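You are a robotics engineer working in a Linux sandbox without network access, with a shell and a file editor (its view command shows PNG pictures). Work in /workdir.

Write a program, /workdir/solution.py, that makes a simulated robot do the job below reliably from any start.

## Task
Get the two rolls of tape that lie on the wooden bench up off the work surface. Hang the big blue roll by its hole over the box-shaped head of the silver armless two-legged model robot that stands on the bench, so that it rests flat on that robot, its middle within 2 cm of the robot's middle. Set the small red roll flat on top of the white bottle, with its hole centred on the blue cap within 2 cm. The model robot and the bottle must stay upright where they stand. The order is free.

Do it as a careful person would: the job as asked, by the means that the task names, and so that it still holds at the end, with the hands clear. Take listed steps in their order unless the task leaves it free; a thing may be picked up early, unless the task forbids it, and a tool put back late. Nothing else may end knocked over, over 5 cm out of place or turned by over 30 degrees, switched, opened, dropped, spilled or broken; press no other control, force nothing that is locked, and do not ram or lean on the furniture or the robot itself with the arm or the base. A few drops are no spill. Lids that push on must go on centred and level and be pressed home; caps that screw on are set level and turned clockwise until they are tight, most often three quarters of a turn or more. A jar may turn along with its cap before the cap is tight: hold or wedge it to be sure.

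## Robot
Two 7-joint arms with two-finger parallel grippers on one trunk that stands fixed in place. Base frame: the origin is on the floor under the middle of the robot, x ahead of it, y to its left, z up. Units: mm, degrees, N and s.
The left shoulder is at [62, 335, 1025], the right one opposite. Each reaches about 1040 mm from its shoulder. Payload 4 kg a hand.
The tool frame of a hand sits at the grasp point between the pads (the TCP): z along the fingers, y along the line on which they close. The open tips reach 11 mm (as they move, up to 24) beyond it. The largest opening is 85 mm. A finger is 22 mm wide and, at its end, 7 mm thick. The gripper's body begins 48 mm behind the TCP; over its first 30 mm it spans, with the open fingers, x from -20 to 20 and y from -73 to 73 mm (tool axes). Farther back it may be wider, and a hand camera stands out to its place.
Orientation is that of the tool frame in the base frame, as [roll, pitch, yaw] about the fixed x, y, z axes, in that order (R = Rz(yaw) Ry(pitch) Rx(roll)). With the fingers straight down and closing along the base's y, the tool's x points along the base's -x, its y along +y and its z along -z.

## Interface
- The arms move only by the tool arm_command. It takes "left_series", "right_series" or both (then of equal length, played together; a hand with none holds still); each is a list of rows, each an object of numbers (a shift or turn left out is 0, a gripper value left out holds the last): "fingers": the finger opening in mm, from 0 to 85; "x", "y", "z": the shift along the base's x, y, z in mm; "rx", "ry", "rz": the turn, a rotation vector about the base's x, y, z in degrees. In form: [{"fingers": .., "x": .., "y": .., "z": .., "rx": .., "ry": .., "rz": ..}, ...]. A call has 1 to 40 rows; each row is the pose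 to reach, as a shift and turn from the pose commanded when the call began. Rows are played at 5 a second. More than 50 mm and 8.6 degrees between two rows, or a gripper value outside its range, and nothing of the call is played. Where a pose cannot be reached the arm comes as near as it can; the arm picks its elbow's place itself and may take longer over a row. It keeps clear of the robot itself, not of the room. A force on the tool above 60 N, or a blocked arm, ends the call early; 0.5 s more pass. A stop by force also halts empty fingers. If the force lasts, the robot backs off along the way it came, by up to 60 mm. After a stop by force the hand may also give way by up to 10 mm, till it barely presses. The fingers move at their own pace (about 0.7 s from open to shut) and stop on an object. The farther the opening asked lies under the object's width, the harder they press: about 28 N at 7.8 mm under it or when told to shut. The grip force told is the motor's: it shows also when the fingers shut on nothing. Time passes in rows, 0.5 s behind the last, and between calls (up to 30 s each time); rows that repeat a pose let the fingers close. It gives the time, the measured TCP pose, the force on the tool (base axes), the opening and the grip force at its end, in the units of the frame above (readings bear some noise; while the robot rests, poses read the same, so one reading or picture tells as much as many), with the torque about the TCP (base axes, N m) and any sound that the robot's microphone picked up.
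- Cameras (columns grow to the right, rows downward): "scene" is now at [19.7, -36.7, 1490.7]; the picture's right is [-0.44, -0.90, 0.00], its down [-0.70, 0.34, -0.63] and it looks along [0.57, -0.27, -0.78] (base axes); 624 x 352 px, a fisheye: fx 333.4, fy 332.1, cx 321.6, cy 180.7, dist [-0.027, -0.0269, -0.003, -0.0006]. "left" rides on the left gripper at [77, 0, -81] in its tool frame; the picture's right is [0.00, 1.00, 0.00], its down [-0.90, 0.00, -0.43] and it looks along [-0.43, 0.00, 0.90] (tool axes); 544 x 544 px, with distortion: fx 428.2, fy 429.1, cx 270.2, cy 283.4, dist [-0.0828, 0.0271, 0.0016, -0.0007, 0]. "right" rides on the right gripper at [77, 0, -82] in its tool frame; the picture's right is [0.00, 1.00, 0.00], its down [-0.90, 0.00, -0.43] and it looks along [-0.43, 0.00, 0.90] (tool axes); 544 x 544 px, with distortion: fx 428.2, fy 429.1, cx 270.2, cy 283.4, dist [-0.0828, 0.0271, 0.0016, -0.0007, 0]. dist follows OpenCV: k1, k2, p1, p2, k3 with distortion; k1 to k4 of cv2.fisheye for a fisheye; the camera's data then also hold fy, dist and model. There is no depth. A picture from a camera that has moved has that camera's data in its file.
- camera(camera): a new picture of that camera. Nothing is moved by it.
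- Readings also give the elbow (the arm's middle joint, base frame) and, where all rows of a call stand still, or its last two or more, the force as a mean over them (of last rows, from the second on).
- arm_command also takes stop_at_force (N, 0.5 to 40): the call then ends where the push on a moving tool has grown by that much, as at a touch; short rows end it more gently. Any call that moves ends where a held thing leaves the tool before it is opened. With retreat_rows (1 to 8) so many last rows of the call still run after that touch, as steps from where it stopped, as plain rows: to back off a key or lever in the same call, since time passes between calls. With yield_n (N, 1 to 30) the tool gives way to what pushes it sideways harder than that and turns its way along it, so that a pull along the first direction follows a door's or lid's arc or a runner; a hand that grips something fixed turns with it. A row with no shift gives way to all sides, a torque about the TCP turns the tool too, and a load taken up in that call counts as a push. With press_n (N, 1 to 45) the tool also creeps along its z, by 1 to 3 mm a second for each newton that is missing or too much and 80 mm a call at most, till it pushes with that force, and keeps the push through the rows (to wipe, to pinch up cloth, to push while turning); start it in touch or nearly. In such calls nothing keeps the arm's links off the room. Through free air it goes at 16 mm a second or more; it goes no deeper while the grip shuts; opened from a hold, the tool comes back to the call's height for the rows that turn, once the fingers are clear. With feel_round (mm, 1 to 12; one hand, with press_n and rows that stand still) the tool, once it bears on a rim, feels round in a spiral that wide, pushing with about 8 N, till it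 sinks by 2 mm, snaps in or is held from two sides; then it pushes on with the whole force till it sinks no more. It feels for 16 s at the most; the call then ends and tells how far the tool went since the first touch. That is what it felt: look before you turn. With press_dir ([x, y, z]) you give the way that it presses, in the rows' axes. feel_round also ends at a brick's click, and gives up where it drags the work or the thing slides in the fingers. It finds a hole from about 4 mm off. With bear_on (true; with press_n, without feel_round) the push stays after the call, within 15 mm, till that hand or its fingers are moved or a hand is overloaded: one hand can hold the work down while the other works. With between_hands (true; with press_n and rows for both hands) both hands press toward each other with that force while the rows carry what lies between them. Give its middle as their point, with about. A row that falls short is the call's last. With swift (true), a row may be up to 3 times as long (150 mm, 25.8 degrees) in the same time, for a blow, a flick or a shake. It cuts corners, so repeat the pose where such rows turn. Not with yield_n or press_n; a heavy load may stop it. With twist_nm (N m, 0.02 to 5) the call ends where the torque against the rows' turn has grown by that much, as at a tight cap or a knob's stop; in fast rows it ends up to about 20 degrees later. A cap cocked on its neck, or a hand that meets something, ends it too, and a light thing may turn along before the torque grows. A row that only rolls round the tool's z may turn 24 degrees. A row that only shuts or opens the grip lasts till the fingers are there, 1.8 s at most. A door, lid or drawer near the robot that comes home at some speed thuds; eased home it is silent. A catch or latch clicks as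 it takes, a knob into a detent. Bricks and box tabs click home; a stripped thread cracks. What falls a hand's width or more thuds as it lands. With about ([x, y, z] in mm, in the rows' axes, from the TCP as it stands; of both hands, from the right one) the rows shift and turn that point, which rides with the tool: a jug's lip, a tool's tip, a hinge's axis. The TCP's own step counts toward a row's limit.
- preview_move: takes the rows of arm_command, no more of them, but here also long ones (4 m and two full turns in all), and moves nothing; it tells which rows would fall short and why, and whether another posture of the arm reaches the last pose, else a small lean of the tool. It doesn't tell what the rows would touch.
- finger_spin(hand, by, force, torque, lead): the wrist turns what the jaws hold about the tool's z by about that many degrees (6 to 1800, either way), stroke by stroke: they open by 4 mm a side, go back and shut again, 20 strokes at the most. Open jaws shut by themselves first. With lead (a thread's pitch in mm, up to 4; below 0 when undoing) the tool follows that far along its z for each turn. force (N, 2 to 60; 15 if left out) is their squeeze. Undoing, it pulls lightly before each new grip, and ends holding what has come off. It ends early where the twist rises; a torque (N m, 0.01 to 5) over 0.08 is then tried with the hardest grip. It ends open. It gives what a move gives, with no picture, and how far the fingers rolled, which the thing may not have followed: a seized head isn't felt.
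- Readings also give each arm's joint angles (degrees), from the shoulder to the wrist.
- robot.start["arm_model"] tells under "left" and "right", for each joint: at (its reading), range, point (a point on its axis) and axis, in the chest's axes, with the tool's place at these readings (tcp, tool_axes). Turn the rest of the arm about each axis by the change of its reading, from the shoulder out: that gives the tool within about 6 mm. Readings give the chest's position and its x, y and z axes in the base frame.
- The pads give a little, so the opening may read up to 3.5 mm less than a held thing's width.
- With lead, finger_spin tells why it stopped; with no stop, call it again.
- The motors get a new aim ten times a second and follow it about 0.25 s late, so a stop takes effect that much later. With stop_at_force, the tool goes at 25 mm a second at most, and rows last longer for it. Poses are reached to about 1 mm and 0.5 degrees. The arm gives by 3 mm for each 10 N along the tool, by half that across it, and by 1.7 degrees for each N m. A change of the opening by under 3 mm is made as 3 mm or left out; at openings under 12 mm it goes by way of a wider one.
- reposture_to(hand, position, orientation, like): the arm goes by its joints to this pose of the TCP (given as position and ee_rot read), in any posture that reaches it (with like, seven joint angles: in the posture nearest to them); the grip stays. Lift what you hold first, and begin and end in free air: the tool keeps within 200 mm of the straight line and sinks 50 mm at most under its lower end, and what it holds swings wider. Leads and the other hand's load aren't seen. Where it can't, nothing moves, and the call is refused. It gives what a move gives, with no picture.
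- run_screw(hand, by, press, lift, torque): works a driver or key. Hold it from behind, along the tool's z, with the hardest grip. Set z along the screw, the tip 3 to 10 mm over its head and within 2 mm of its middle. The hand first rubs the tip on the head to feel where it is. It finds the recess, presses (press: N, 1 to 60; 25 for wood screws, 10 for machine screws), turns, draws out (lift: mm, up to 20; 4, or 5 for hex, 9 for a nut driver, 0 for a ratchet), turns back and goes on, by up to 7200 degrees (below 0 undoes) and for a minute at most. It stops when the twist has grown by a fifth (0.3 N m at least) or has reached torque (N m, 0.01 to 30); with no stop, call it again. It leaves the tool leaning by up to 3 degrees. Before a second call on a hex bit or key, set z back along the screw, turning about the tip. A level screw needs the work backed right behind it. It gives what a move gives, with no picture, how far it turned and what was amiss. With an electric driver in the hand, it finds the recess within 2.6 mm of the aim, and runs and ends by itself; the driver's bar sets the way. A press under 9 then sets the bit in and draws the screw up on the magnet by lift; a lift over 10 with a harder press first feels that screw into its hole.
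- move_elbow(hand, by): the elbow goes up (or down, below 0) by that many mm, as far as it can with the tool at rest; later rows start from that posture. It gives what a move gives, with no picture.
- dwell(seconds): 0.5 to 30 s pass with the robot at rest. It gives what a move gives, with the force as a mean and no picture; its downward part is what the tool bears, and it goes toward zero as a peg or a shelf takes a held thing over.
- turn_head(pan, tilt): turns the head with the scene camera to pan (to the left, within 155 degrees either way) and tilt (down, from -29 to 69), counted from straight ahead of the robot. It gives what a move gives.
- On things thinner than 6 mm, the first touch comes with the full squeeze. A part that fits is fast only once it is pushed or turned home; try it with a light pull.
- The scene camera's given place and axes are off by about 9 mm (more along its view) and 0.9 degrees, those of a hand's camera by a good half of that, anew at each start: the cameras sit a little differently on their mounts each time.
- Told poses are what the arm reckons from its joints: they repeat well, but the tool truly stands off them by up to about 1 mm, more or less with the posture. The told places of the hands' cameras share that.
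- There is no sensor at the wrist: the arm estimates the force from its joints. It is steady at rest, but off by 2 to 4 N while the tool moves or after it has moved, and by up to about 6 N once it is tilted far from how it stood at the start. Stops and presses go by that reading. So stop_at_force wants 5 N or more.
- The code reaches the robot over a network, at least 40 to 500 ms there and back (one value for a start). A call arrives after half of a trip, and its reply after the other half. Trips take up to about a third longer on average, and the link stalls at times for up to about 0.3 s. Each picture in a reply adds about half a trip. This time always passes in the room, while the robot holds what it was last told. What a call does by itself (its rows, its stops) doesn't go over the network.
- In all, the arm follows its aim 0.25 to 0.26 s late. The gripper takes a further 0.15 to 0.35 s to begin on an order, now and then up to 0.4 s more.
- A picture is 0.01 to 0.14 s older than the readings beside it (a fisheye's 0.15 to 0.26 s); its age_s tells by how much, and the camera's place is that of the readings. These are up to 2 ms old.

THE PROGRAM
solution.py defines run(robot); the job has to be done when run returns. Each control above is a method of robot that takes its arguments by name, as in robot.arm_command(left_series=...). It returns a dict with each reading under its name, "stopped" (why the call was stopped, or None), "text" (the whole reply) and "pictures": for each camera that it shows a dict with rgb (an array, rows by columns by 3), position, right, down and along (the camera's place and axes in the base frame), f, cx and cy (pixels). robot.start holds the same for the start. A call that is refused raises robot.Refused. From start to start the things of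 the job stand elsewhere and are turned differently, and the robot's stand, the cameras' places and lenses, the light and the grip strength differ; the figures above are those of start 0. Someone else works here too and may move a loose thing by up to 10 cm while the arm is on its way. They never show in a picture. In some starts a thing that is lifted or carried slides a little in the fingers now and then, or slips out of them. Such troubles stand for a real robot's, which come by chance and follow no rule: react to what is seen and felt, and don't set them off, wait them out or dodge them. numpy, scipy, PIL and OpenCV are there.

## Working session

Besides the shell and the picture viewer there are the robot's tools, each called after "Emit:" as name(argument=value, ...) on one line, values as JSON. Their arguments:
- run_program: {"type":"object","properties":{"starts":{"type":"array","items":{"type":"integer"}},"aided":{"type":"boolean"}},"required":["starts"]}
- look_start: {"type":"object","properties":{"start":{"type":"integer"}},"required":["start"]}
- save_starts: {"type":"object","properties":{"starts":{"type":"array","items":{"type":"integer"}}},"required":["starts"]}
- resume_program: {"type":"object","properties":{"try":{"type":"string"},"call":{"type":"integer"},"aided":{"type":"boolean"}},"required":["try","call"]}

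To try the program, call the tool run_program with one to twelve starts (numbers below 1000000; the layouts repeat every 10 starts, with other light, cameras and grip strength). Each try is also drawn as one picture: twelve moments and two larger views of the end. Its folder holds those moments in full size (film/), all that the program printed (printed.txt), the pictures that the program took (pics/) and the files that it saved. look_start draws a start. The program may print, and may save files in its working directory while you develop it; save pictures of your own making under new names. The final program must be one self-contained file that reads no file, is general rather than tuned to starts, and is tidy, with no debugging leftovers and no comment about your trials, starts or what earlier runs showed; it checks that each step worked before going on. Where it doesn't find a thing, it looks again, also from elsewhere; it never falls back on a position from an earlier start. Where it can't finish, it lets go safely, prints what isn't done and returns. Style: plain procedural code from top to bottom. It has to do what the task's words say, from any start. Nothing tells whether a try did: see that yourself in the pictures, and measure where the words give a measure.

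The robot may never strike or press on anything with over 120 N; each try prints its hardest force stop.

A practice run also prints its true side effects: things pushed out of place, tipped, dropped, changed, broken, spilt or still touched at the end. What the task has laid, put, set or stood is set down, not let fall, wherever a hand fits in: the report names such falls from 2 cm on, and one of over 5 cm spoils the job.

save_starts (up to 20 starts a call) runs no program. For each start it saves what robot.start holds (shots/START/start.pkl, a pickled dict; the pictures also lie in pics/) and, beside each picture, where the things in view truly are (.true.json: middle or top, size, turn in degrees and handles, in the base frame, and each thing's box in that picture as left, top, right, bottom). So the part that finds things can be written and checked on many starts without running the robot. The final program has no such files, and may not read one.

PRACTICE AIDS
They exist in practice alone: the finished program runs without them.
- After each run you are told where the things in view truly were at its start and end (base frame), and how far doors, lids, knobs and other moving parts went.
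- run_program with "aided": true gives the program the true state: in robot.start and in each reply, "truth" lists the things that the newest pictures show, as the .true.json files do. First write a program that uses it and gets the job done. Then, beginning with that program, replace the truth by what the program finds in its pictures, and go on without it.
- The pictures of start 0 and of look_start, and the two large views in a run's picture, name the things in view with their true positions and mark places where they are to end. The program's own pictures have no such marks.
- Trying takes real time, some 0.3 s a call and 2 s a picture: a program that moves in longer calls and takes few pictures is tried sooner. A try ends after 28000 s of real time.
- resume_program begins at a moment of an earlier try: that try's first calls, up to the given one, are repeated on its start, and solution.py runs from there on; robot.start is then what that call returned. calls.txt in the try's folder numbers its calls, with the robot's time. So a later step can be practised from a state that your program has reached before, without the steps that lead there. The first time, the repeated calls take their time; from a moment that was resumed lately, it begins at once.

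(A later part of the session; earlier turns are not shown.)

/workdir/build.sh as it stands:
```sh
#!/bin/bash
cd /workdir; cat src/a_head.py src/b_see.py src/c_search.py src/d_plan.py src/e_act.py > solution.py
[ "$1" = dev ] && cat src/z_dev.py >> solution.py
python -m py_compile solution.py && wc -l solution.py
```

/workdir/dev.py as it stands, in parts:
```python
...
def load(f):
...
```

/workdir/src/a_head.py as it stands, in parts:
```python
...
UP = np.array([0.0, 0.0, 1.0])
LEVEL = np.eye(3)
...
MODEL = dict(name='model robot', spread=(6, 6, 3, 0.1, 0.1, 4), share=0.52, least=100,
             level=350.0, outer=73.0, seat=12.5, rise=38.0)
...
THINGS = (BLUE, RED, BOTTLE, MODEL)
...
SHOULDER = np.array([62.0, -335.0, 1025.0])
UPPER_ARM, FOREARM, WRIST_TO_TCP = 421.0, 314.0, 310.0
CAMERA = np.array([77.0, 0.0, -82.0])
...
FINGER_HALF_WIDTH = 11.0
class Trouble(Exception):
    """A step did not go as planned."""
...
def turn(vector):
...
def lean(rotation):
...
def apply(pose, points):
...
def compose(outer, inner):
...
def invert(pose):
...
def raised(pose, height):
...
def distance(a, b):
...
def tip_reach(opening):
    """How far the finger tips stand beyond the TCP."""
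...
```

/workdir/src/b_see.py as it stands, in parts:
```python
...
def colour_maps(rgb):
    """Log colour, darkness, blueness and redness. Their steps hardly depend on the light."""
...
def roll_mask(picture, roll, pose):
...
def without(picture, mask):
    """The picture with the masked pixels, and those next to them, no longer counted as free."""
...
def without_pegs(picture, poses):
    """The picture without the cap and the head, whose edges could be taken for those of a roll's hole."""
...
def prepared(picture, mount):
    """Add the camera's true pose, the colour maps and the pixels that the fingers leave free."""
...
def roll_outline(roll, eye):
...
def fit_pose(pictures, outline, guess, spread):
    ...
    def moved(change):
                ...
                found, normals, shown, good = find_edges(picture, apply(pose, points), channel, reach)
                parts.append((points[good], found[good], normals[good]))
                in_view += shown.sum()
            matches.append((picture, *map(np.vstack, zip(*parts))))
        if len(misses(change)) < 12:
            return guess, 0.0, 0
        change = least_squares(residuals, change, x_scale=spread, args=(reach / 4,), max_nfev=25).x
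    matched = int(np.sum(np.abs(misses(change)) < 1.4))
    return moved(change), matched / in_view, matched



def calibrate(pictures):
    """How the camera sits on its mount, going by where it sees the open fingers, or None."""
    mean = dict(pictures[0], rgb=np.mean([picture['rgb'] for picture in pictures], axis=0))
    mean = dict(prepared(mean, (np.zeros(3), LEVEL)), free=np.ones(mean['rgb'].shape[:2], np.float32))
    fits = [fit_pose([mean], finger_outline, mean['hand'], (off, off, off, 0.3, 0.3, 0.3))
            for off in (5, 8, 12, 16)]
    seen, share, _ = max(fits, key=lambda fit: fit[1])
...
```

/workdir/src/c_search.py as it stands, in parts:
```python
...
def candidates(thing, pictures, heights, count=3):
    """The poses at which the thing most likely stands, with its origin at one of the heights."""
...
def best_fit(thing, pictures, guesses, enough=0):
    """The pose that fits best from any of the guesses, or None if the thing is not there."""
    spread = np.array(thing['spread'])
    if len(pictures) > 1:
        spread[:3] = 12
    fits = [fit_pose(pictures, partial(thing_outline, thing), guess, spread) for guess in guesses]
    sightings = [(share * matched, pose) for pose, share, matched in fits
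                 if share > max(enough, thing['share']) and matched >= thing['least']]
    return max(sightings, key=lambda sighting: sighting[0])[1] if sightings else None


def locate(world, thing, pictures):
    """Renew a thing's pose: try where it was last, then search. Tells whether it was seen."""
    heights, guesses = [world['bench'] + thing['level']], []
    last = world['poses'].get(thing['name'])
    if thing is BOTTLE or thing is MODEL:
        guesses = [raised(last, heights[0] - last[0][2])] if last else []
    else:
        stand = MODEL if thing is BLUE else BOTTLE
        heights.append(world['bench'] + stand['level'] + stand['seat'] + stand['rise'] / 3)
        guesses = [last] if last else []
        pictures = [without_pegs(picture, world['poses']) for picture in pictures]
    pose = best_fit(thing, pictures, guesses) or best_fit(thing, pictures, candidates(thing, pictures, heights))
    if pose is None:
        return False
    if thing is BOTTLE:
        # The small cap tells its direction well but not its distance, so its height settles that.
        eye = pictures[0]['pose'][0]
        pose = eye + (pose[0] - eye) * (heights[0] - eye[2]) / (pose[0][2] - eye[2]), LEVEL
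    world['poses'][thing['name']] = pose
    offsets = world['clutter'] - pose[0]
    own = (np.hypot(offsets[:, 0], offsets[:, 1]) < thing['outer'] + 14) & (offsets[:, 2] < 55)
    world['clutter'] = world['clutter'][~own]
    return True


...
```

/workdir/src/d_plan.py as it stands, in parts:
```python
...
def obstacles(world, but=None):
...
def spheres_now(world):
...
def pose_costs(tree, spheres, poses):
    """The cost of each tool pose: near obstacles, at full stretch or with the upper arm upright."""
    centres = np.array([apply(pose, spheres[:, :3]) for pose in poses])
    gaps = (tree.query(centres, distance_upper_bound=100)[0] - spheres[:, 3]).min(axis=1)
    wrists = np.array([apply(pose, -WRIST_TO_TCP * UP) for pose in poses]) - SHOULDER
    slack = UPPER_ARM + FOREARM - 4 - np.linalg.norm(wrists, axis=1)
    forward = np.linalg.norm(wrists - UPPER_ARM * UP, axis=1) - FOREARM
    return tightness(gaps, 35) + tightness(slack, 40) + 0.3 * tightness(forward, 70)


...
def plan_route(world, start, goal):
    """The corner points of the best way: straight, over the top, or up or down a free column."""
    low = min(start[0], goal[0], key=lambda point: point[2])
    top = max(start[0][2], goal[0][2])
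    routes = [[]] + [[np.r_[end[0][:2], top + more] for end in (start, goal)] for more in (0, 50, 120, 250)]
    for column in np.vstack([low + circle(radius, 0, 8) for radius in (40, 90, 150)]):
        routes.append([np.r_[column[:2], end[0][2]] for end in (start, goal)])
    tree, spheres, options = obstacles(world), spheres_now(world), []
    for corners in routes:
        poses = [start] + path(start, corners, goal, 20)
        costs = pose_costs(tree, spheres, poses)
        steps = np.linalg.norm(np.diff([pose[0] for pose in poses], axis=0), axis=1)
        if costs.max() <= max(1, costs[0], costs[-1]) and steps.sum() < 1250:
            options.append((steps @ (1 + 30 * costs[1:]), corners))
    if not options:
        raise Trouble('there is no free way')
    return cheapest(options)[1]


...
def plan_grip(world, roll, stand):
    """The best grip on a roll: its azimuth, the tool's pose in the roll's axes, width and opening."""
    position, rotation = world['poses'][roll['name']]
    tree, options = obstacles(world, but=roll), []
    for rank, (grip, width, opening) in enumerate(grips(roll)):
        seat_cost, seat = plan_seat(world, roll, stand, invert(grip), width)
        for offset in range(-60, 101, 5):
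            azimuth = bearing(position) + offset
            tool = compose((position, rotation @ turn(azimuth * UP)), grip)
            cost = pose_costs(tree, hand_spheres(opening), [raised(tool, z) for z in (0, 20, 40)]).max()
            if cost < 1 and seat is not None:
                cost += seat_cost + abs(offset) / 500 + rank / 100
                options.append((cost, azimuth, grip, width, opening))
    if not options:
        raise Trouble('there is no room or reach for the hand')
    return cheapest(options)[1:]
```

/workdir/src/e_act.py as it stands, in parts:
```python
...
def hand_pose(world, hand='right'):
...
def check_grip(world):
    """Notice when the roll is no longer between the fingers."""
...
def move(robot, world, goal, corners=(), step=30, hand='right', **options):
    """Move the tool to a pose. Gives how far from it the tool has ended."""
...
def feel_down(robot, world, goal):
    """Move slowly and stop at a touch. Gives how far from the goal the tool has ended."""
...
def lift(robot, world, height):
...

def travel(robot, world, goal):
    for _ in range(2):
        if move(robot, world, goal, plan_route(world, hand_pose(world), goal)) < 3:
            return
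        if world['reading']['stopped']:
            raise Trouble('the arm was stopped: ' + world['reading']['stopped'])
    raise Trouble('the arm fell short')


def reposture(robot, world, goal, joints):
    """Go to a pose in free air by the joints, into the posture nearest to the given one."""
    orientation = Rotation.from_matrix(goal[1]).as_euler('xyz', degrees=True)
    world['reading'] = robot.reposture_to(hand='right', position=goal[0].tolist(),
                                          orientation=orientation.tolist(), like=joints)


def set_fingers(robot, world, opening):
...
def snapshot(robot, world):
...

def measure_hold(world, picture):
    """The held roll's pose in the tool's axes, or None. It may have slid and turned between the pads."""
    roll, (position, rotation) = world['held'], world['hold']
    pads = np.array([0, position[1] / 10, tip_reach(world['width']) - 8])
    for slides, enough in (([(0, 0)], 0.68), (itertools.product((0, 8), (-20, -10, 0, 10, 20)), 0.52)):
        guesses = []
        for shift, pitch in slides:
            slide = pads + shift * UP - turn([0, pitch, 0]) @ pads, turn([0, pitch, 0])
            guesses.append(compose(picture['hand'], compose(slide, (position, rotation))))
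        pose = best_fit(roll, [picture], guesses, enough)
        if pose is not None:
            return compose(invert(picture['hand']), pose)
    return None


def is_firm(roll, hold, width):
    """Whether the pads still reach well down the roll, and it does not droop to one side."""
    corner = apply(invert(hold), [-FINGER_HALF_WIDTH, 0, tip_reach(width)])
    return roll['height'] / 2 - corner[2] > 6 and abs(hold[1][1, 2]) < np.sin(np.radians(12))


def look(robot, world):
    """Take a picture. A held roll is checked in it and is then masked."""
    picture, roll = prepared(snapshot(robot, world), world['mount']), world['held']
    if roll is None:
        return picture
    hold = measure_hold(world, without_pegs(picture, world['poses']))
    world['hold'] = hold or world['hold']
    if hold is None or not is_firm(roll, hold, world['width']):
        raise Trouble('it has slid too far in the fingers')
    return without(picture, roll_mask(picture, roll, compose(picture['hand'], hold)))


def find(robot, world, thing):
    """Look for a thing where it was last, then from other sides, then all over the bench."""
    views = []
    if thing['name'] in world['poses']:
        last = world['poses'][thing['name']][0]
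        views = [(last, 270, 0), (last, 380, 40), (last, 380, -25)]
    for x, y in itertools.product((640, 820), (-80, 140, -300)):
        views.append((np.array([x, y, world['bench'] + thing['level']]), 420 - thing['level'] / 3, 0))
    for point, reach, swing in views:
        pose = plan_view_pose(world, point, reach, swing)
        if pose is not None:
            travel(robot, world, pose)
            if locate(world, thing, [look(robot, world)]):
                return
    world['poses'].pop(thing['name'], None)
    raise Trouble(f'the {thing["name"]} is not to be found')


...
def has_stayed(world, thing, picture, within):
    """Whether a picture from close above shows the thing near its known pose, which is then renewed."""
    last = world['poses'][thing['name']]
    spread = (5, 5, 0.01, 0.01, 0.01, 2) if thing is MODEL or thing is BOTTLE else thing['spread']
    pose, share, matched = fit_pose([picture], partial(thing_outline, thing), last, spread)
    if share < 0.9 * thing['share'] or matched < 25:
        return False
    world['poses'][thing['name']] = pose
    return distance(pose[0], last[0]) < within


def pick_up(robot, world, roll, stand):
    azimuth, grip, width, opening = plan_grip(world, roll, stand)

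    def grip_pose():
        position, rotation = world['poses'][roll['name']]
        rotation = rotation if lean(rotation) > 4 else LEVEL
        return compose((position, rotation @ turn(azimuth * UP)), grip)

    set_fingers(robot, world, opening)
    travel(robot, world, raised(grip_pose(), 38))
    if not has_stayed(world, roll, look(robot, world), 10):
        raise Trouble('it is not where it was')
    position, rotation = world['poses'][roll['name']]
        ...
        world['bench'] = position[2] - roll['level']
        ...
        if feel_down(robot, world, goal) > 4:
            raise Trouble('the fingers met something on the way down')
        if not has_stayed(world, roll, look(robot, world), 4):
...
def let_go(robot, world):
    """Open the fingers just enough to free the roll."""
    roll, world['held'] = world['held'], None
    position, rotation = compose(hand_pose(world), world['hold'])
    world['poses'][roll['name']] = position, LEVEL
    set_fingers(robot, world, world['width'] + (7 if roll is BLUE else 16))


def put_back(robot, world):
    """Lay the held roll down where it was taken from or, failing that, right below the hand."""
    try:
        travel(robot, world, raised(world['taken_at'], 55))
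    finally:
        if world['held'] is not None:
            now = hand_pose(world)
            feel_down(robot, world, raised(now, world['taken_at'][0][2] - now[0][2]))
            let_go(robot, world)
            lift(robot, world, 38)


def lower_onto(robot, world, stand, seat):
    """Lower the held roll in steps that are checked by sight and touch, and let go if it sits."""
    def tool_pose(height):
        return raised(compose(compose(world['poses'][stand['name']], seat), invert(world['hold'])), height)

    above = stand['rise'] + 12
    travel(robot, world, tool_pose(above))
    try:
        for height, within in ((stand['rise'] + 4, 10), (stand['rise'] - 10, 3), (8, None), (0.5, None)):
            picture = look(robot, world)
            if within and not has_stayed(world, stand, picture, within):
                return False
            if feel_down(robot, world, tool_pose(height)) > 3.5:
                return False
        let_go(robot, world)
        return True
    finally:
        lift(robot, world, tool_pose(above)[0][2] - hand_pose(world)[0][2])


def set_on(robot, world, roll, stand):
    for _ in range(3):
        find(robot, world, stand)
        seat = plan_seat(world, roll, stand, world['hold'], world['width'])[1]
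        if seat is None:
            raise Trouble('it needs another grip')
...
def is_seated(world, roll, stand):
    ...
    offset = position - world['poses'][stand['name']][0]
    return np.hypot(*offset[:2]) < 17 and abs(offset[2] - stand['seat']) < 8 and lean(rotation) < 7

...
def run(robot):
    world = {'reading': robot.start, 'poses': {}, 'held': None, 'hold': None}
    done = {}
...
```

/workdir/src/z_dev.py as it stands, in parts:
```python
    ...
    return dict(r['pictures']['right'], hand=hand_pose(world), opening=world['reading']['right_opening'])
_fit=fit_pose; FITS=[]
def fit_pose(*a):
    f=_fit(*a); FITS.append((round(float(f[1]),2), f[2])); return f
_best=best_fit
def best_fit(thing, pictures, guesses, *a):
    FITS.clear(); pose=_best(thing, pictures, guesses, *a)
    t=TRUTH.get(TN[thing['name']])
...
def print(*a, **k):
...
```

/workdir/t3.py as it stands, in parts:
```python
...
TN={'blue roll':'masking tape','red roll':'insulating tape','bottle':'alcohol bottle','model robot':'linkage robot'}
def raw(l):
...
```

```bash
cd /workdir && for r in runs/012_start*; do echo "$r $(grep -h 'hold' $r/notes.txt | sed 's/.*tilt //; s/ droop /,/; s/ depth /,/' | awk -F, '{printf "%d,%d,%d ", $1,$2,$3}')"; grep -h "seat cost" $r/notes.txt | head -1 | cut -c1-90; done; grep -h -B2 "slipped" runs/012_start4[58]/notes.txt | cut -c1-190; grep "^move" runs/012_start46/notes.txt | sed -n '26,42p' | cut -c1-170
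```

```text
runs/012_start40 40,0,19 40,0,19 40,0,18 40,0,18 40,0,18 40,0,18 45,0,15 45,0,15 45,0,15 45,0,15 45,0,14 45,0,15 
  seat cost 0.26 [-5.   0.  12.5] [ 0.   0.  87.5] slope 0
runs/012_start41 39,1,18 39,1,18 39,1,19 39,1,18 39,1,18 39,1,19 55,-1,16 55,-2,16 55,-1,16 55,-1,15 56,-1,16 56,-1,16 
  seat cost 0.12 [ 1.8 -6.8 12.5] [0.  0.  3.9] slope 0
runs/012_start42 50,1,18 50,1,18 50,1,18 50,1,17 49,1,18 49,1,17 45,0,16 45,0,17 45,0,17 44,1,16 44,0,16 45,0,16 
  seat cost 0.52 [  2.8 -10.6  12.5] [ 0.   0.  21.1] slope 0
runs/012_start43 44,1,19 34,1,16 34,1,17 34,1,16 34,1,16 34,1,16 44,0,16 44,0,17 44,0,17 44,0,16 44,0,16 44,0,17 
  seat cost 0.82 [ 2.3 -8.7 21. ] [  1.7 -11.9  16.5] slope 12
runs/012_start44 50,-1,19 50,-1,18 50,-1,17 50,-1,18 49,-1,17 50,-2,17 44,0,15 44,0,15 45,0,16 44,0,16 44,0,15 45,0,15 
  seat cost 0.74 [10.6  2.8 12.5] [ -0.   -0.  -91.3] slope 0
runs/012_start45 40,1,19 38,0,19 38,1,19 38,1,18 37,1,18 38,1,19 45,0,17 45,0,16 46,0,17 45,0,17 46,0,17 46,0,17 
  seat cost 0.60 [-7.   0.  15.4] [ -3.   -3.2 -85.1] slope 4
runs/012_start46 39,1,18 39,1,18 39,1,19 39,1,19 39,1,18 39,1,18 44,0,15 44,0,14 45,0,15 45,0,14 45,0,14 44,0,15 
  seat cost 0.32 [ 4.5  7.8 12.5] [  -0.    -0.  -177.6] slope 0
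runs/012_start47 39,0,19 40,0,21 39,-1,18 39,0,19 39,-1,18 39,-1,19 44,0,16 44,0,16 44,0,16 44,0,16 45,0,16 44,0,16 
  seat cost 0.52 [-7.   0.  12.5] [ 0.   0.  75.1] slope 0
runs/012_start48 34,1,18 25,1,14 23,1,15 23,1,13 23,1,14 23,1,14 44,0,15 44,0,15 42,0,14 42,0,15 42,0,14 42,0,14 
  seat cost 1.04 [-5.  0. 21.] [ -9.1  -9.6 -86.5] slope 12
runs/012_start49 40,-1,20 37,-1,20 37,-1,19 37,-1,19 37,-1,19 36,-1,19 45,0,15 44,0,15 45,0,15 45,0,15 45,1,15 45,0,15 
  seat cost 0.48 [ 0.   7.  12.5] [0.  0.  2.3] slope 0
    stay blue roll True [(0.78, 85)] [ 649.9 -171.3  731.7] [-0.1  0.5 -0. ] err [-0.1 -1.3 -0.3]
move t=73 [ 655.9 -216.8  786.8] via [] miss [-0.1 -1.  -1.7] j [ 11  45   5 114  22 -22 -17] F [-1.6, 1.6, -0.8] o 8.3 stopped in row 6 (right hand): the held 
>>> blue roll: it slipped out of the fingers
--
    stay red roll True [(0.85, 183)] [635.2 -43.5 728.5] [-0.2  0.1  0. ] err [ 0.2 -1.5 -0.5]
move t=135 [630.8 -45.7 781.1] via [] miss [-0.4 -0.2 -3.2] j [ 37  50  16 112  18 -27 -25] F [-1.7, 2.0, -2.3] o 48.3 stopped in row 6 (right hand): the held 
>>> red roll: it slipped out of the fingers
--
    stay red roll True [(0.88, 190)] [638.2 -12.1 729. ] [ 0.2 -0.3  0. ] err [ 0.2 -0.1  0. ]
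move t=126 [634.5 -14.6 780.4] via [] miss [-0.5  0.2 -1. ] j [ 34  50   9 109  11 -24 -15] F [0.7, -1.0, 0.4] o 48.1 stopped in row 6 (right hand): the held 
>>> red roll: it slipped out of the fingers
move t=103 [686.4  51.5 780.9] via [[686.0, -39.0, 837.0], [686.0, -39.0, 781.0]] miss [-0.3  0.2 -0.6] j [ 22  72  25  48 -74  74 113] F [-1.9, -1.8, -0.3] o 84.5 
move t=104 [684.7  50.9 774.7] via [] miss [-0.2  0.5 -0.3] j [ 22  73  24  48 -74  74 114] F [-1.3, 0.7, -0.4] o 84.5 
move t=107 [684.7  50.9 742.7] via [] miss [ 0.2 -0.2  0.1] j [ 22  76  23  47 -74  72 115] F [-0.9, -1.1, -0.5] o 84.5 
move t=112 [684.9  50.8 781.2] via [] miss [-0.2  0.4  0.1] j [ 22  72  23  48 -72  74 113] F [-1.1, -1.5, -1.2] o 60.8 
move t=118 [468.9 -35.9 983.7] via [[685.0, 11.0, 781.0], [685.0, 11.0, 984.0]] miss [-0.3 -0.5 -0.1] j [  64   11   34  128 -100    8  100] F [-2.6, -0.7, 1.2] o 60.8 
move t=121 [582.2  49.6 907.3] via [[469.0, -36.0, 984.0], [582.0, 50.0, 984.0]] miss [ 0.7  0.1 -0.5] j [  60   37   36  108 -112   20  102] F [-2.2, -0.6, -1.3] o 60.8 
move t=123 [580.8  49.2 898.6] via [] miss [-0.3 -0.4  0.4] j [  63   39   39  110 -119   21  106] F [-1.0, 0.2, -1.0] o 60.8 
move t=126 [580.6  49.2 885.3] via [] miss [ 0.2 -0.   0.4] j [  65   41   40  110 -123   22  107] F [-1.2, 0.5, 0.9] o 60.8 
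move t=128 [580.3  49.3 874. ] via [] miss [-0.5  0.2 -0.3] j [  64   43   41  111 -124   24  107] F [-0.9, -1.3, 0.4] o 60.8 
move t=129 [580.4  49.1 866.1] via [] miss [ 0.4  0.1 -0.5] j [  65   45   43  111 -128   26  109] F [-2.5, -0.6, 0.7] o 60.8 
move t=133 [580.6  49.1 907.1] via [] miss [0.9 0.1 0. ] j [  62   37   36  109 -119   18  105] F [0.1, -2.4, -0.4] o 78.0 
move t=135 [472.3 -31.9 972.4] via [] miss [-0.8 -0.5  0.5] j [ 64  13  35 124 -68  11  67] F [-0.9, -0.6, -0.1] o 78.0 
move t=140 [ 677.3  -87.9 1204.5] via [] miss [-0.2  0.8 -1.1] j [ 55  28  63  66 -41  62  25] F [-1.1, 0.0, -0.3] o 78.0 
move t=144 [474.6 -30.9 970.4] via [] miss [-0.  -0.3  1.4] j [ 63  13  34 124 -69  10  68] F [-2.2, -1.3, 0.0] o 78.0 
move t=150 [ 590. -130. 1220.] via [[565.0, -31.0, 972.0], [565.0, -31.0, 1220.0]] miss [ 0.8  0.1 -0.5] j [ 75  15  75  79 -28  60  20] F [-1.5, 0.4, 0.0] o 78.0 
```

View /workdir/runs/012_start46/film.png

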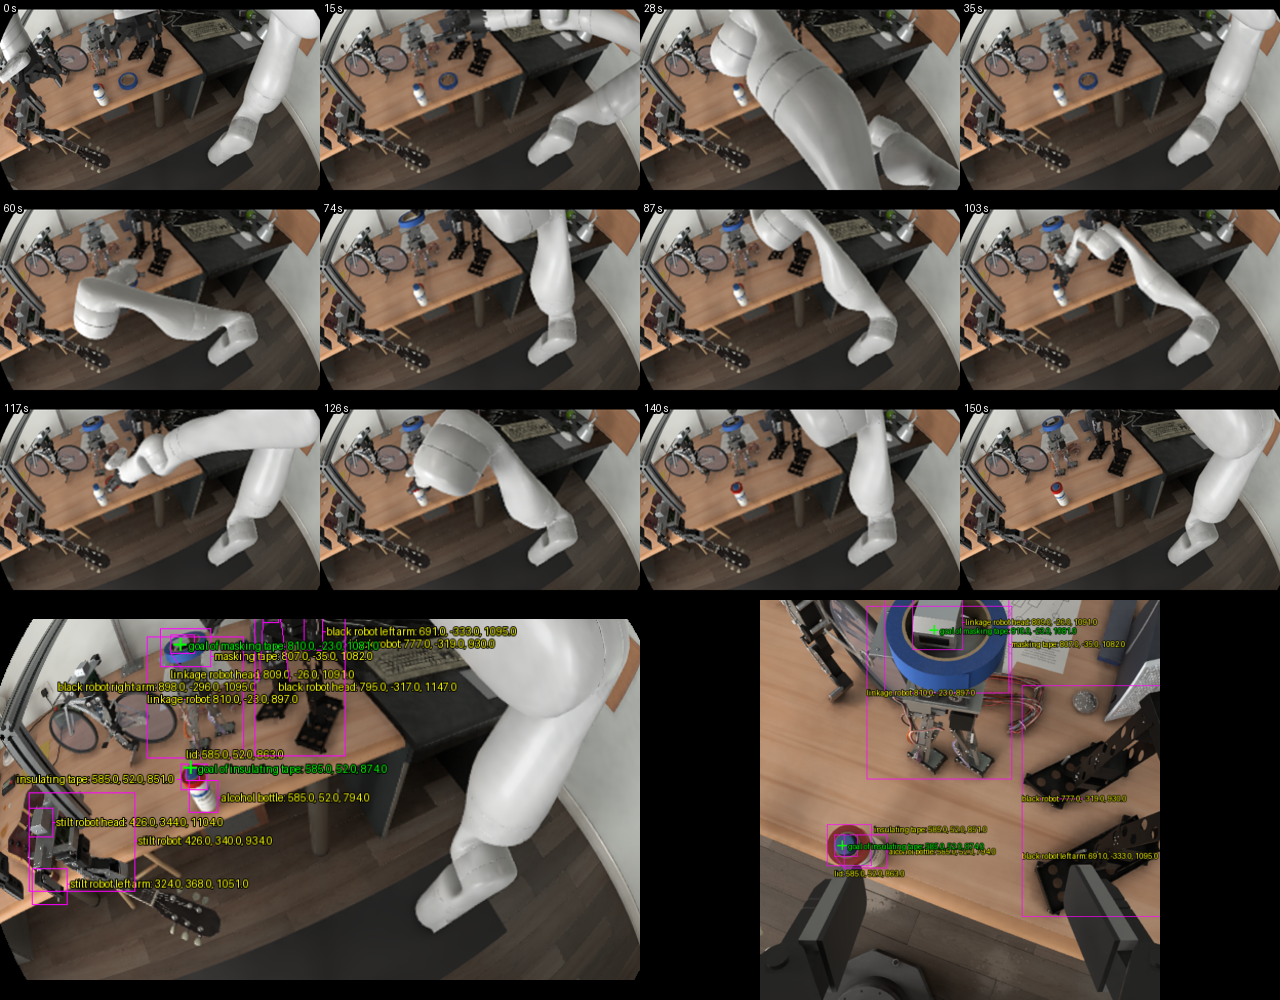

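```bash
cd /workdir && python slides.py runs/012_start41 runs/012_start43 runs/012_start48; python -c "
import pickle;s=pickle.load(open('shots/0/start.pkl','rb'));m=s['arm_model']['right'];print([j['range'] for j in m['joints']] if 'joints' in m else str(m)[:900])"; grep -h "^move" runs/012_*/notes.txt | sed 's/.* F \[//; s/\].*//' | awk -F, '{n=sqrt($1*$1+$2*$2+$3*$3); if(n>4.5) print n, $0}'; grep -h "^move" runs/01[12]_*/notes.txt | grep -i "stopped" | cut -c1-200
```

```text
runs/012_start41 
   mask F41 -6,-46,17/1/20.3 -6,-46,17/1/20.3 -7,-46,17/0/20.3 -7,-46,17/1/20.3 -7,-46,17/1/20.3 -6,-46,17/1/20.3 
   insu F41 -7,-0,10/0/62.3 -7,0,10/3/62.3 -8,-0,10/2/62.3 -8,0,10/1/62.3 -8,0,10/1/62.3 -8,0,10/1/62.3
runs/012_start43 
   mask F29 -7,-45,16/0/19.9 -7,-46,20/10/18.9 -5,-46,20/12/18.9 -6,-46,20/12/18.9 -6,-46,20/12/18.9 -6,-46,20/12/18.9 
   insu F30 -6,-1,12/0/60.9 -5,-1,12/0/60.9 -5,-1,12/0/60.9 -6,-1,12/0/60.9 -6,-2,12/1/60.9 -5,-0,11/0/60.9
runs/012_start48 
   mask F34 -6,-45,18/5/18.9 -4,-46,23/9/18.1 -4,-45,22/14/17.6 -4,-45,23/12/17.6 -4,-46,23/12/17.6 -3,-46,22/12/17.6 
   insu F37 -6,-0,14/0/59.9 -6,0,14/0/59.9 -7,-0,13/2/59.9 -7,1,14/0/59.9 -7,0,13/1/59.9 -7,0,13/1/59.9
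{'at': [31.29, 3.09, -0.02, 75.39, 0.0, 101.54, 148.69], 'range': [[-175.0, 175.0], [-126.0, 126.0], [-175.0, 175.0], [2.0, 145.0], [-175.0, 175.0], [-117.0, 117.0], [-175.0, 175.0]], 'point': [[60.0, -330.0, -128.4], [62.8, -334.6, 0.0], [75.8, -334.2, 210.1], [82.2, -322.8, 420.1], [253.3, -211.2, 461.8], [341.9, -157.2, 482.9], [341.8, -157.0, 315.5]], 'axis': [[0.0, 0.0, 1.0], [-0.5194, 0.8546, 0.0], [-0.046, -0.028, -0.9986], [-0.5197, 0.8544, 0.0], [-0.8371, -0.5092, -0.1997], [-0.5197, 0.8543, 0.0001], [0.0003, 0.0002, 1.0]], 'slides': [False, False, False, False, False, False, False], 'tcp': [341.7, -157.0, 173.4], 'tool_axes': [[-1.0, 0.0, 0.0003], [0.0, 1.0, -0.0001], [-0.0003, -0.0002, -1.0]]}
4.97192 -1.6, -4.6, 1.0
5.14782 -1.5, -4.8, 1.1
4.71275 0.4, -4.2, 2.1
4.71381 0.2, -4.7, 0.3
5.73498 2.9, 1.2, -4.8
5.14198 1.2, 1.4, -4.8
4.78121 1.7, 2.9, -3.4
5.3301 2.6, 0.7, -4.6
4.67868 0.3, 0.8, -4.6
5.01398 0.7, -2.8, -4.1
5.72887 -0.1, -1.6, -5.5
5.31037 1.0, -0.4, -5.2
5.50364 1.5, 1.0, -5.2
5.2469 2.0, 1.2, -4.7
5.04083 0.4, 0.5, -5.0
5.005 1.0, -0.2, -4.9
4.69574 0.8, 0.5, -4.6
5.23546 0.4, 1.5, -5.0
move t=73 [609.1 -93.1 786.2] via [] miss [ 0.5 -0.3 -1.9] j [ 34  46  13 116  10 -22 -20] F [-1.8, 1.0, -1.6] o 12.0 stopped in row 6 (right hand): the held 
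move t=149 [593.8  15.5 742.6] via [] miss [ 0.9  1.1 13.3] j [ 38  53   8 112   9 -30 -12] F [-1.8, 1.4, -0.9] o 61.9 stopped in row 17 (right hand): the forc
move t=73 [ 655.9 -216.8  786.8] via [] miss [-0.1 -1.  -1.7] j [ 11  45   5 114  22 -22 -17] F [-1.6, 1.6, -0.8] o 8.3 stopped in row 6 (right hand): the held 
move t=135 [630.8 -45.7 781.1] via [] miss [-0.4 -0.2 -3.2] j [ 37  50  16 112  18 -27 -25] F [-1.7, 2.0, -2.3] o 48.3 stopped in row 6 (right hand): the held 
move t=126 [634.5 -14.6 780.4] via [] miss [-0.5  0.2 -1. ] j [ 34  50   9 109  11 -24 -15] F [0.7, -1.0, 0.4] o 48.1 stopped in row 6 (right hand): the held 
```

```bash
cd /workdir && grep -v "^move" runs/012_start41/notes.txt | sed -n '/pic 18/,/pic 23/p' | cut -c1-170; python zoom.py runs/012_start41 19 20 21
```

```text
pic 18 find
    fit blue roll [(0.87, 164)] [ 782.9   -0.7 1083.7] [ 0.6 -0.7  0. ] err [1.9 1.3 1.7]
pic 19 find
    fit red roll [(0.54, 116)] [597.3  64.5 737.2] [ 12.5 -15.   -0.2] err [3.3 2.5 8.2]
  grip az 37 [-4.9  0.  13.4] tilt 45 62.0 84.0
pic 20 pick_up
    stay red roll True [(0.52, 104)] [596.3  63.6 728. ] [ 9.2 -8.   0.1] err [ 2.3  1.6 -1. ]
pic 21 pick_up
    stay red roll True [(0.86, 180)] [594.7  62.2 729.1] [ 0.5 -0.5  0.1] err [0.7 0.2 0.1]
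pic 22 pick_up
    fit red roll [(0.91, 173)] [594.2  63.3 765.3] [ 1.  -1.  36.9] err [ 0.2  0.3 -0.7]
    hold [-7.1 -0.4 11.2] tilt 55.7 droop -1.9 depth 16.4
pic 23 set_on/find
```

View /workdir/v/a.png

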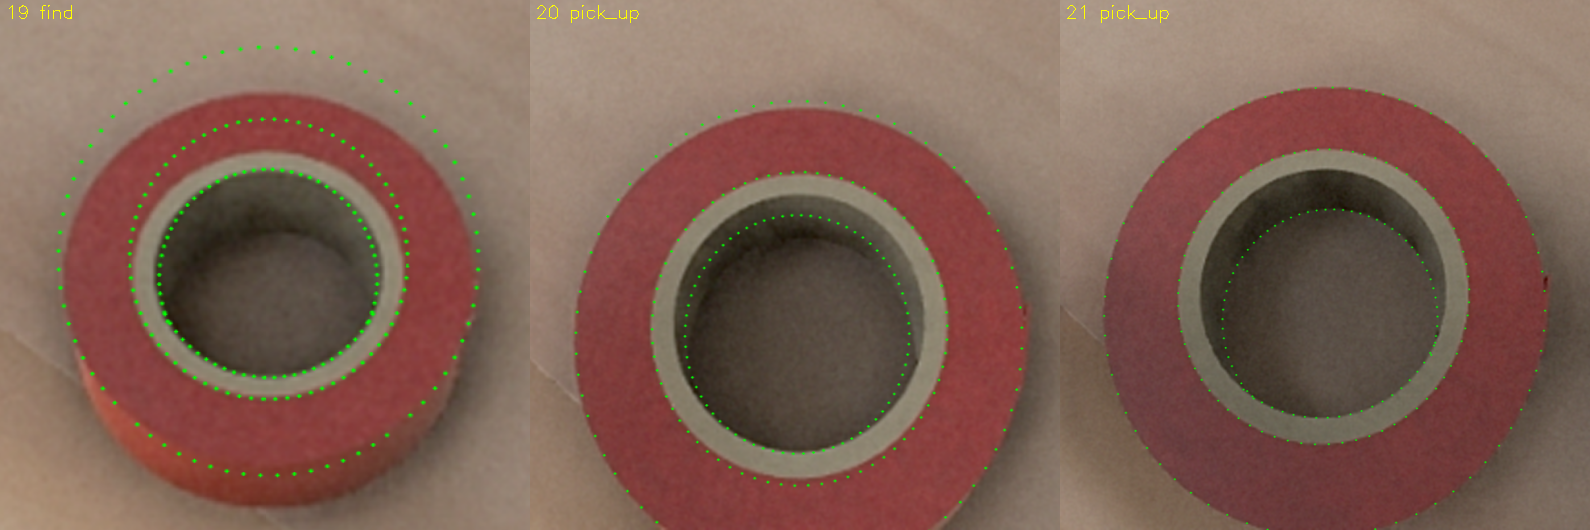

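```bash
cd /workdir && cat > t17.py <<'EOF'
S=open('t3.py').read().split("if __name__")[0];exec(S)
TH={t['name']:t for t in THINGS};E={};rng=np.random.default_rng(0)
for run in sorted(glob.glob('runs/01[12]_start*'))[int(sys.argv[1])::2]:
    L=pickle.load(open(run+'/log.pkl','rb'));O=pickle.load(open(run+'/over.pkl','rb'));poses={}
    for k,name,pose,free,cam in O:
        p=raw(L[k]);th=TH[name];t=p['T'].get(TN[name])
        if 'roll' not in name: poses[name]=pose;continue
        if not t or distance(t['centre'],pose[0])>12: continue
        if t['tilt']<1: pose=(pose[0] if lean(pose[1])<4 else np.array(t['centre'],float),LEVEL)
        p['pose']=cam;p['maps']=colour_maps(p['rgb']);p['free']=np.unpackbits(free).reshape(544,544).astype(np.float32);p=without_pegs(p,poses)
        sp=np.array(th['spread']);full=partial(thing_outline,th);col=lambda e:full(e)[:2]
        for j in range(3):
            g=compose(pose,(rng.normal(0,3.5,3),turn(np.r_[rng.normal(0,3,2),0])));r=[]
            g1=fit_pose([p],col,g,sp)
            for f in (fit_pose([p],full,g,sp),g1,fit_pose([p],full,g1[0],sp),fit_pose([p],full,g1[0],sp/2)):
                a=lean(pose[1].T@f[0][1]);d=distance(f[0][0],pose[0]);bad=a>5 or d>4
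                r+=[bad and f[1]>.44, f[1]<=.44, 0 if bad else a]
            E.setdefault((name,p['tag'].split('/')[0]),[]).append(r)
np.set_printoptions(precision=2)
for k,v in sorted(E.items()): v=np.array(v,float).reshape(-1,4,3);print(k,len(v),'false',v[:,:,0].sum(0),'miss',v[:,:,1].sum(0),'ang',v[:,:,2].mean(0))
EOF
(python t17.py 0 > v/m1.txt & python t17.py 1 > v/m2.txt; wait); cat v/m1.txt v/m2.txt
```

```text
('blue roll', 'find') 75 false [0. 0. 0. 0.] miss [0. 0. 0. 0.] ang [0.56 0.96 0.53 0.56]
('blue roll', 'pick_up') 72 false [2. 1. 0. 0.] miss [7. 1. 1. 1.] ang [0.78 1.57 0.73 0.75]
('blue roll', 'set_on') 120 false [3. 1. 0. 0.] miss [9. 4. 3. 3.] ang [0.24 1.4  0.19 0.19]
('red roll', 'find') 78 false [0. 0. 0. 0.] miss [1. 1. 1. 1.] ang [0.56 0.65 0.53 0.52]
('red roll', 'pick_up') 78 false [5. 0. 1. 2.] miss [1. 0. 0. 0.] ang [0.77 0.87 0.81 0.84]
('red roll', 'set_on') 120 false [5. 3. 3. 3.] miss [3. 0. 0. 0.] ang [0.47 0.65 0.49 0.5 ]
('blue roll', 'find') 84 false [0. 0. 0. 0.] miss [4. 1. 1. 1.] ang [0.73 1.18 0.68 0.73]
('blue roll', 'pick_up') 84 false [0. 3. 0. 1.] miss [4. 0. 0. 1.] ang [0.58 1.65 0.55 0.56]
('blue roll', 'set_on') 120 false [0. 0. 0. 0.] miss [8. 3. 1. 3.] ang [0.18 1.6  0.13 0.14]
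('red roll', 'find') 81 false [1. 0. 1. 0.] miss [3. 2. 1. 2.] ang [0.41 0.63 0.48 0.45]
('red roll', 'pick_up') 87 false [13.  0.  1.  4.] miss [2. 1. 1. 1.] ang [0.68 0.98 0.87 0.72]
('red roll', 'set_on') 120 false [3. 0. 0. 0.] miss [2. 1. 1. 1.] ang [0.5  0.86 0.44 0.49]
```

```bash
cd /workdir && cp -r src src_v2 && python - <<'EOF'
def sub(path, old, new):
    s=open(path).read(); assert s.count(old)==1, (path, old[:60], s.count(old)); open(path,'w').write(s.replace(old,new))
B='src/b_see.py';C='src/c_search.py';D='src/d_plan.py';E='src/e_act.py'
sub(B,'''    return moved(change), matched / in_view, matched


''','''    return moved(change), matched / in_view, matched


def fit_thing(thing, pictures, guess, spread):
    """Fit a thing's pose. A roll's coloured edges go first, as its hole's two rims are easily mixed up."""
    if 'colour' in thing:
        guess = fit_pose(pictures, lambda eye: roll_outline(thing, eye)[:2], guess, spread)[0]
    return fit_pose(pictures, partial(thing_outline, thing), guess, spread)

''')
sub(C,"fits = [fit_pose(pictures, partial(thing_outline, thing), guess, spread) for guess in guesses]","fits = [fit_thing(thing, pictures, guess, spread) for guess in guesses]")
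sub(C,'''    pose = best_fit(thing, pictures, guesses) or best_fit(thing, pictures, candidates(thing, pictures, heights))
''','''    pose = (best_fit(thing, pictures, guesses, enough=0.62)
            or best_fit(thing, pictures, guesses + candidates(thing, pictures, heights)))
''')
sub(D,'''    """The cost of each tool pose: near obstacles, at full stretch or with the upper arm upright."""''','''    """The cost of each tool pose: near obstacles, the arm stretched or folded, the upper arm upright."""''')
sub(D,'''    slack = UPPER_ARM + FOREARM - 4 - np.linalg.norm(wrists, axis=1)
''','''    spans = np.linalg.norm(wrists, axis=1)
    slack = np.minimum(UPPER_ARM + FOREARM - 4 - spans, spans - FOLDED_SPAN)
''')
sub('src/a_head.py',"UPPER_ARM, FOREARM, WRIST_TO_TCP = 421.0, 314.0, 310.0","UPPER_ARM, FOREARM, FOLDED_SPAN, WRIST_TO_TCP = 421.0, 314.0, 248.0, 310.0")
sub(D,'''    """The corner points of the best way: straight, over the top, or up or down a free column."""''','''    """The corner points of the best way (straight, over the top, or by a free column), or None."""''')
sub(D,"tree, spheres, options = obstacles(world), spheres_now(world), []\n    for corners","tree, spheres, options = obstacles(world), spheres_now(world), [(np.inf, None)]\n    for corners")
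sub(D,'''    if not options:
        raise Trouble('there is no free way')
''','')
sub(D,'''                cost += seat_cost + abs(offset) / 500 + rank / 100
''','''                cost += seat_cost + abs(offset) / 500 + rank / 100
                cost += sum(abs(azimuth - blocked) < 15 for blocked in world['blocked']) / 2
''')
s=open(E).read()
a=s.index('def travel');b=s.index('def reposture')
s=s[:a]+'''def travel(robot, world, goal):
    """Go to a pose by a free way. Tells whether the tool got there."""
    for _ in range(2):
        corners = plan_route(world, hand_pose(world), goal)
        if corners is not None and move(robot, world, goal, corners) < 3:
            return True
        if corners is None or world['reading']['stopped']:
            break
    return False


'''+s[b:]
a=s.index('def measure_hold');b=s.index('def find(')
s=s[:a]+'''def measure_hold(world, picture):
    """The held roll's pose in the tool's axes, or None. It may have slid and turned between the pads."""
    picture, pads = without_pegs(picture, world['poses']), (tip_reach(world['width']) - 8) * UP
    for slides, enough in (([(0, 0)], 0.68), (itertools.product((0, 8), (-20, -10, 0, 10, 20)), 0.52)):
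        guesses = []
        for shift, pitch in slides:
            slide = pads + shift * UP - turn([0, pitch, 0]) @ pads, turn([0, pitch, 0])
            guesses.append(compose(picture['hand'], compose(slide, world['hold'])))
        pose = best_fit(world['held'], [picture], guesses, enough)
        if pose is not None:
            return compose(invert(picture['hand']), pose)
    return None


def is_firm(world, hold):
    """Whether the pads still reach well down the held roll, and it does not droop to one side."""
    if hold is None:
        return False
    corner = apply(invert(hold), [-FINGER_HALF_WIDTH, 0, tip_reach(world['width'])])
    return world['held']['height'] / 2 - corner[2] > 6 and abs(hold[1][1, 2]) < np.sin(np.radians(12))


def look(robot, world):
    """Take a picture. A held roll is checked in it and is then masked."""
    picture, roll = prepared(snapshot(robot, world), world['mount']), world['held']
    if roll is None:
        return picture
    hold = measure_hold(world, picture)
    world['hold'] = hold or world['hold']
    if not is_firm(world, hold):
        raise Trouble('it has slid too far in the fingers')
    return without(picture, roll_mask(picture, roll, compose(picture['hand'], hold)))


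'''+s[b:]
a=s.index('def put_back');b=s.index('def set_on')
s=s[:a]+'''def put_back(robot, world):
    """Lay the held roll down where it was taken from or, with no way there, right below the hand."""
    travel(robot, world, raised(world['taken_at'], 55))
    now = hand_pose(world)
    feel_down(robot, world, raised(now, world['taken_at'][0][2] - now[0][2]))
    let_go(robot, world)
    lift(robot, world, 38)


def lower_onto(robot, world, stand, seat):
    """Lower the held roll in steps that are checked by sight and touch. Tells whether it was let go."""
    def tool_pose(height):
        return raised(compose(compose(world['poses'][stand['name']], seat), invert(world['hold'])), height)

    above = stand['rise'] + 12
    if not travel(robot, world, tool_pose(above)):
        return False
    try:
        for height, within in ((stand['rise'] + 4, 10), (stand['rise'] - 10, 3)):
            if not has_stayed(world, stand, look(robot, world), within):
                return False
            if feel_down(robot, world, tool_pose(height)) > 3.5:
                return False
        # The roll now rings the head or the cap, so even a loose one is best taken on down.
        for height in (8, 0.5):
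            hold = measure_hold(world, prepared(snapshot(robot, world), world['mount']))
            if is_firm(world, hold):
                world['hold'] = hold
            if feel_down(robot, world, tool_pose(height)) > 8:
                return False
        let_go(robot, world)
        return True
    finally:
        lift(robot, world, tool_pose(above)[0][2] - hand_pose(world)[0][2])


'''+s[b:]
open(E,'w').write(s)
sub(E,"pose, share, matched = fit_pose([picture], partial(thing_outline, thing), last, spread)","pose, share, matched = fit_thing(thing, [picture], last, spread)")
sub(E,'''    travel(robot, world, raised(grip_pose(), 38))
''','''    if not travel(robot, world, raised(grip_pose(), 38)):
        world['blocked'].append(azimuth)
        raise Trouble('the hand does not get to it')
''')
sub(E,'''            raise Trouble('the fingers met something on the way down')''','''            world['blocked'].append(azimuth)
            raise Trouble('the fingers met something on the way down')''')
sub(E,"'held': None, 'hold': None}","'held': None, 'hold': None, 'blocked': []}")
sub(E,"abs(offset[2] - stand['seat']) < 8","abs(offset[2] - stand['seat']) < 10")
sub(E,'''    position, rotation = compose(hand_pose(world), world['hold'])
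    world['poses'][roll['name']] = position, LEVEL
''','''    world['poses'][roll['name']] = apply(hand_pose(world), world['hold'][0]), LEVEL
''')
Z='src/z_dev.py'
sub(Z,"""_fit=fit_pose; FITS=[]
def fit_pose(*a):""","""_fit=fit_thing; FITS=[]
def fit_thing(*a):""")
sub(Z,"def best_fit(thing, pictures, guesses, *a):\n    FITS.clear(); pose=_best(thing, pictures, guesses, *a)","def best_fit(thing, pictures, guesses, *a, **k):\n    FITS.clear(); pose=_best(thing, pictures, guesses, *a, **k)")
EOF
cat > src/y_force.py <<'EOF'

# ======== forced scenarios (dev only)
import os
_is=is_seated; _lo=lower_onto; SEEN={}
MODE=None
def is_seated(world, roll, stand):
    ok=_is(world, roll, stand)
    if ok and MODE=='repick' and not SEEN.get(roll['name']): SEEN[roll['name']]=1; return False
    return ok
def lower_onto(robot, world, stand, seat):
    if MODE in ('view','hover') and not SEEN.get(stand['name']):
        SEEN[stand['name']]=1
        if MODE=='hover':
            g=raised(compose(compose(world['poses'][stand['name']], seat), invert(world['hold'])), stand['rise']+12)
            travel(robot, world, (g[0]-(14 if stand is MODEL else 5)*np.array([.9,.4,0]), g[1]))
        set_fingers(robot, world, world['width']+10); robot.dwell(seconds=1); set_fingers(robot, world, world['width']-14); check_grip(world)
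    return _lo(robot, world, stand, seat)
_r0=run
def run(robot):
    global MODE
    MODE=MODES[int(round(robot.start['truth'][0]['centre'][0]))] if False else FORCED
    _r0(robot)
EOF
./build.sh dev && python - <<'EOF'
import pickle,glob
for run in sorted(glob.glob('runs/01[012]_start*')):
    L=pickle.load(open(run+'/log.pkl','rb'));out={}
    for tag,p,T,r in L[-4:]:
        for t in T:
            if 'tape' in t['name']: out[t['name'][:4]]=round(t['tilt'],1)
    print(run[5:],list(out.values()),end='; ')
EOF
cat src/y_force.py >> solution.py; echo "FORCED='repick'" >> solution.py
```

```text
1018 solution.py
010_start20 [0, 2]; 010_start22 [0, 2]; 010_start23 [0, 1]; 010_start24 [0, 2]; 010_start25 [0, 2]; 010_start26 [0, 3]; 010_start27 [0, 2]; 010_start28 [0, 3]; 010_start29 [22, 0]; 011_start26 [0, 5]; 011_start28 [0, 0]; 011_start29 [0, 2]; 011_start31 [0, 1]; 011_start38 [0, 3]; 011_start39 [0, 1]; 012_start40 [0, 1]; 012_start41 [0, 1]; 012_start42 [0, 1]; 012_start43 [0, 1]; 012_start44 [0, 1]; 012_start45 [0, 1]; 012_start46 [0, 0]; 012_start47 [0, 3]; 012_start48 [0, 2]; 012_start49 [0, 2]; 
```

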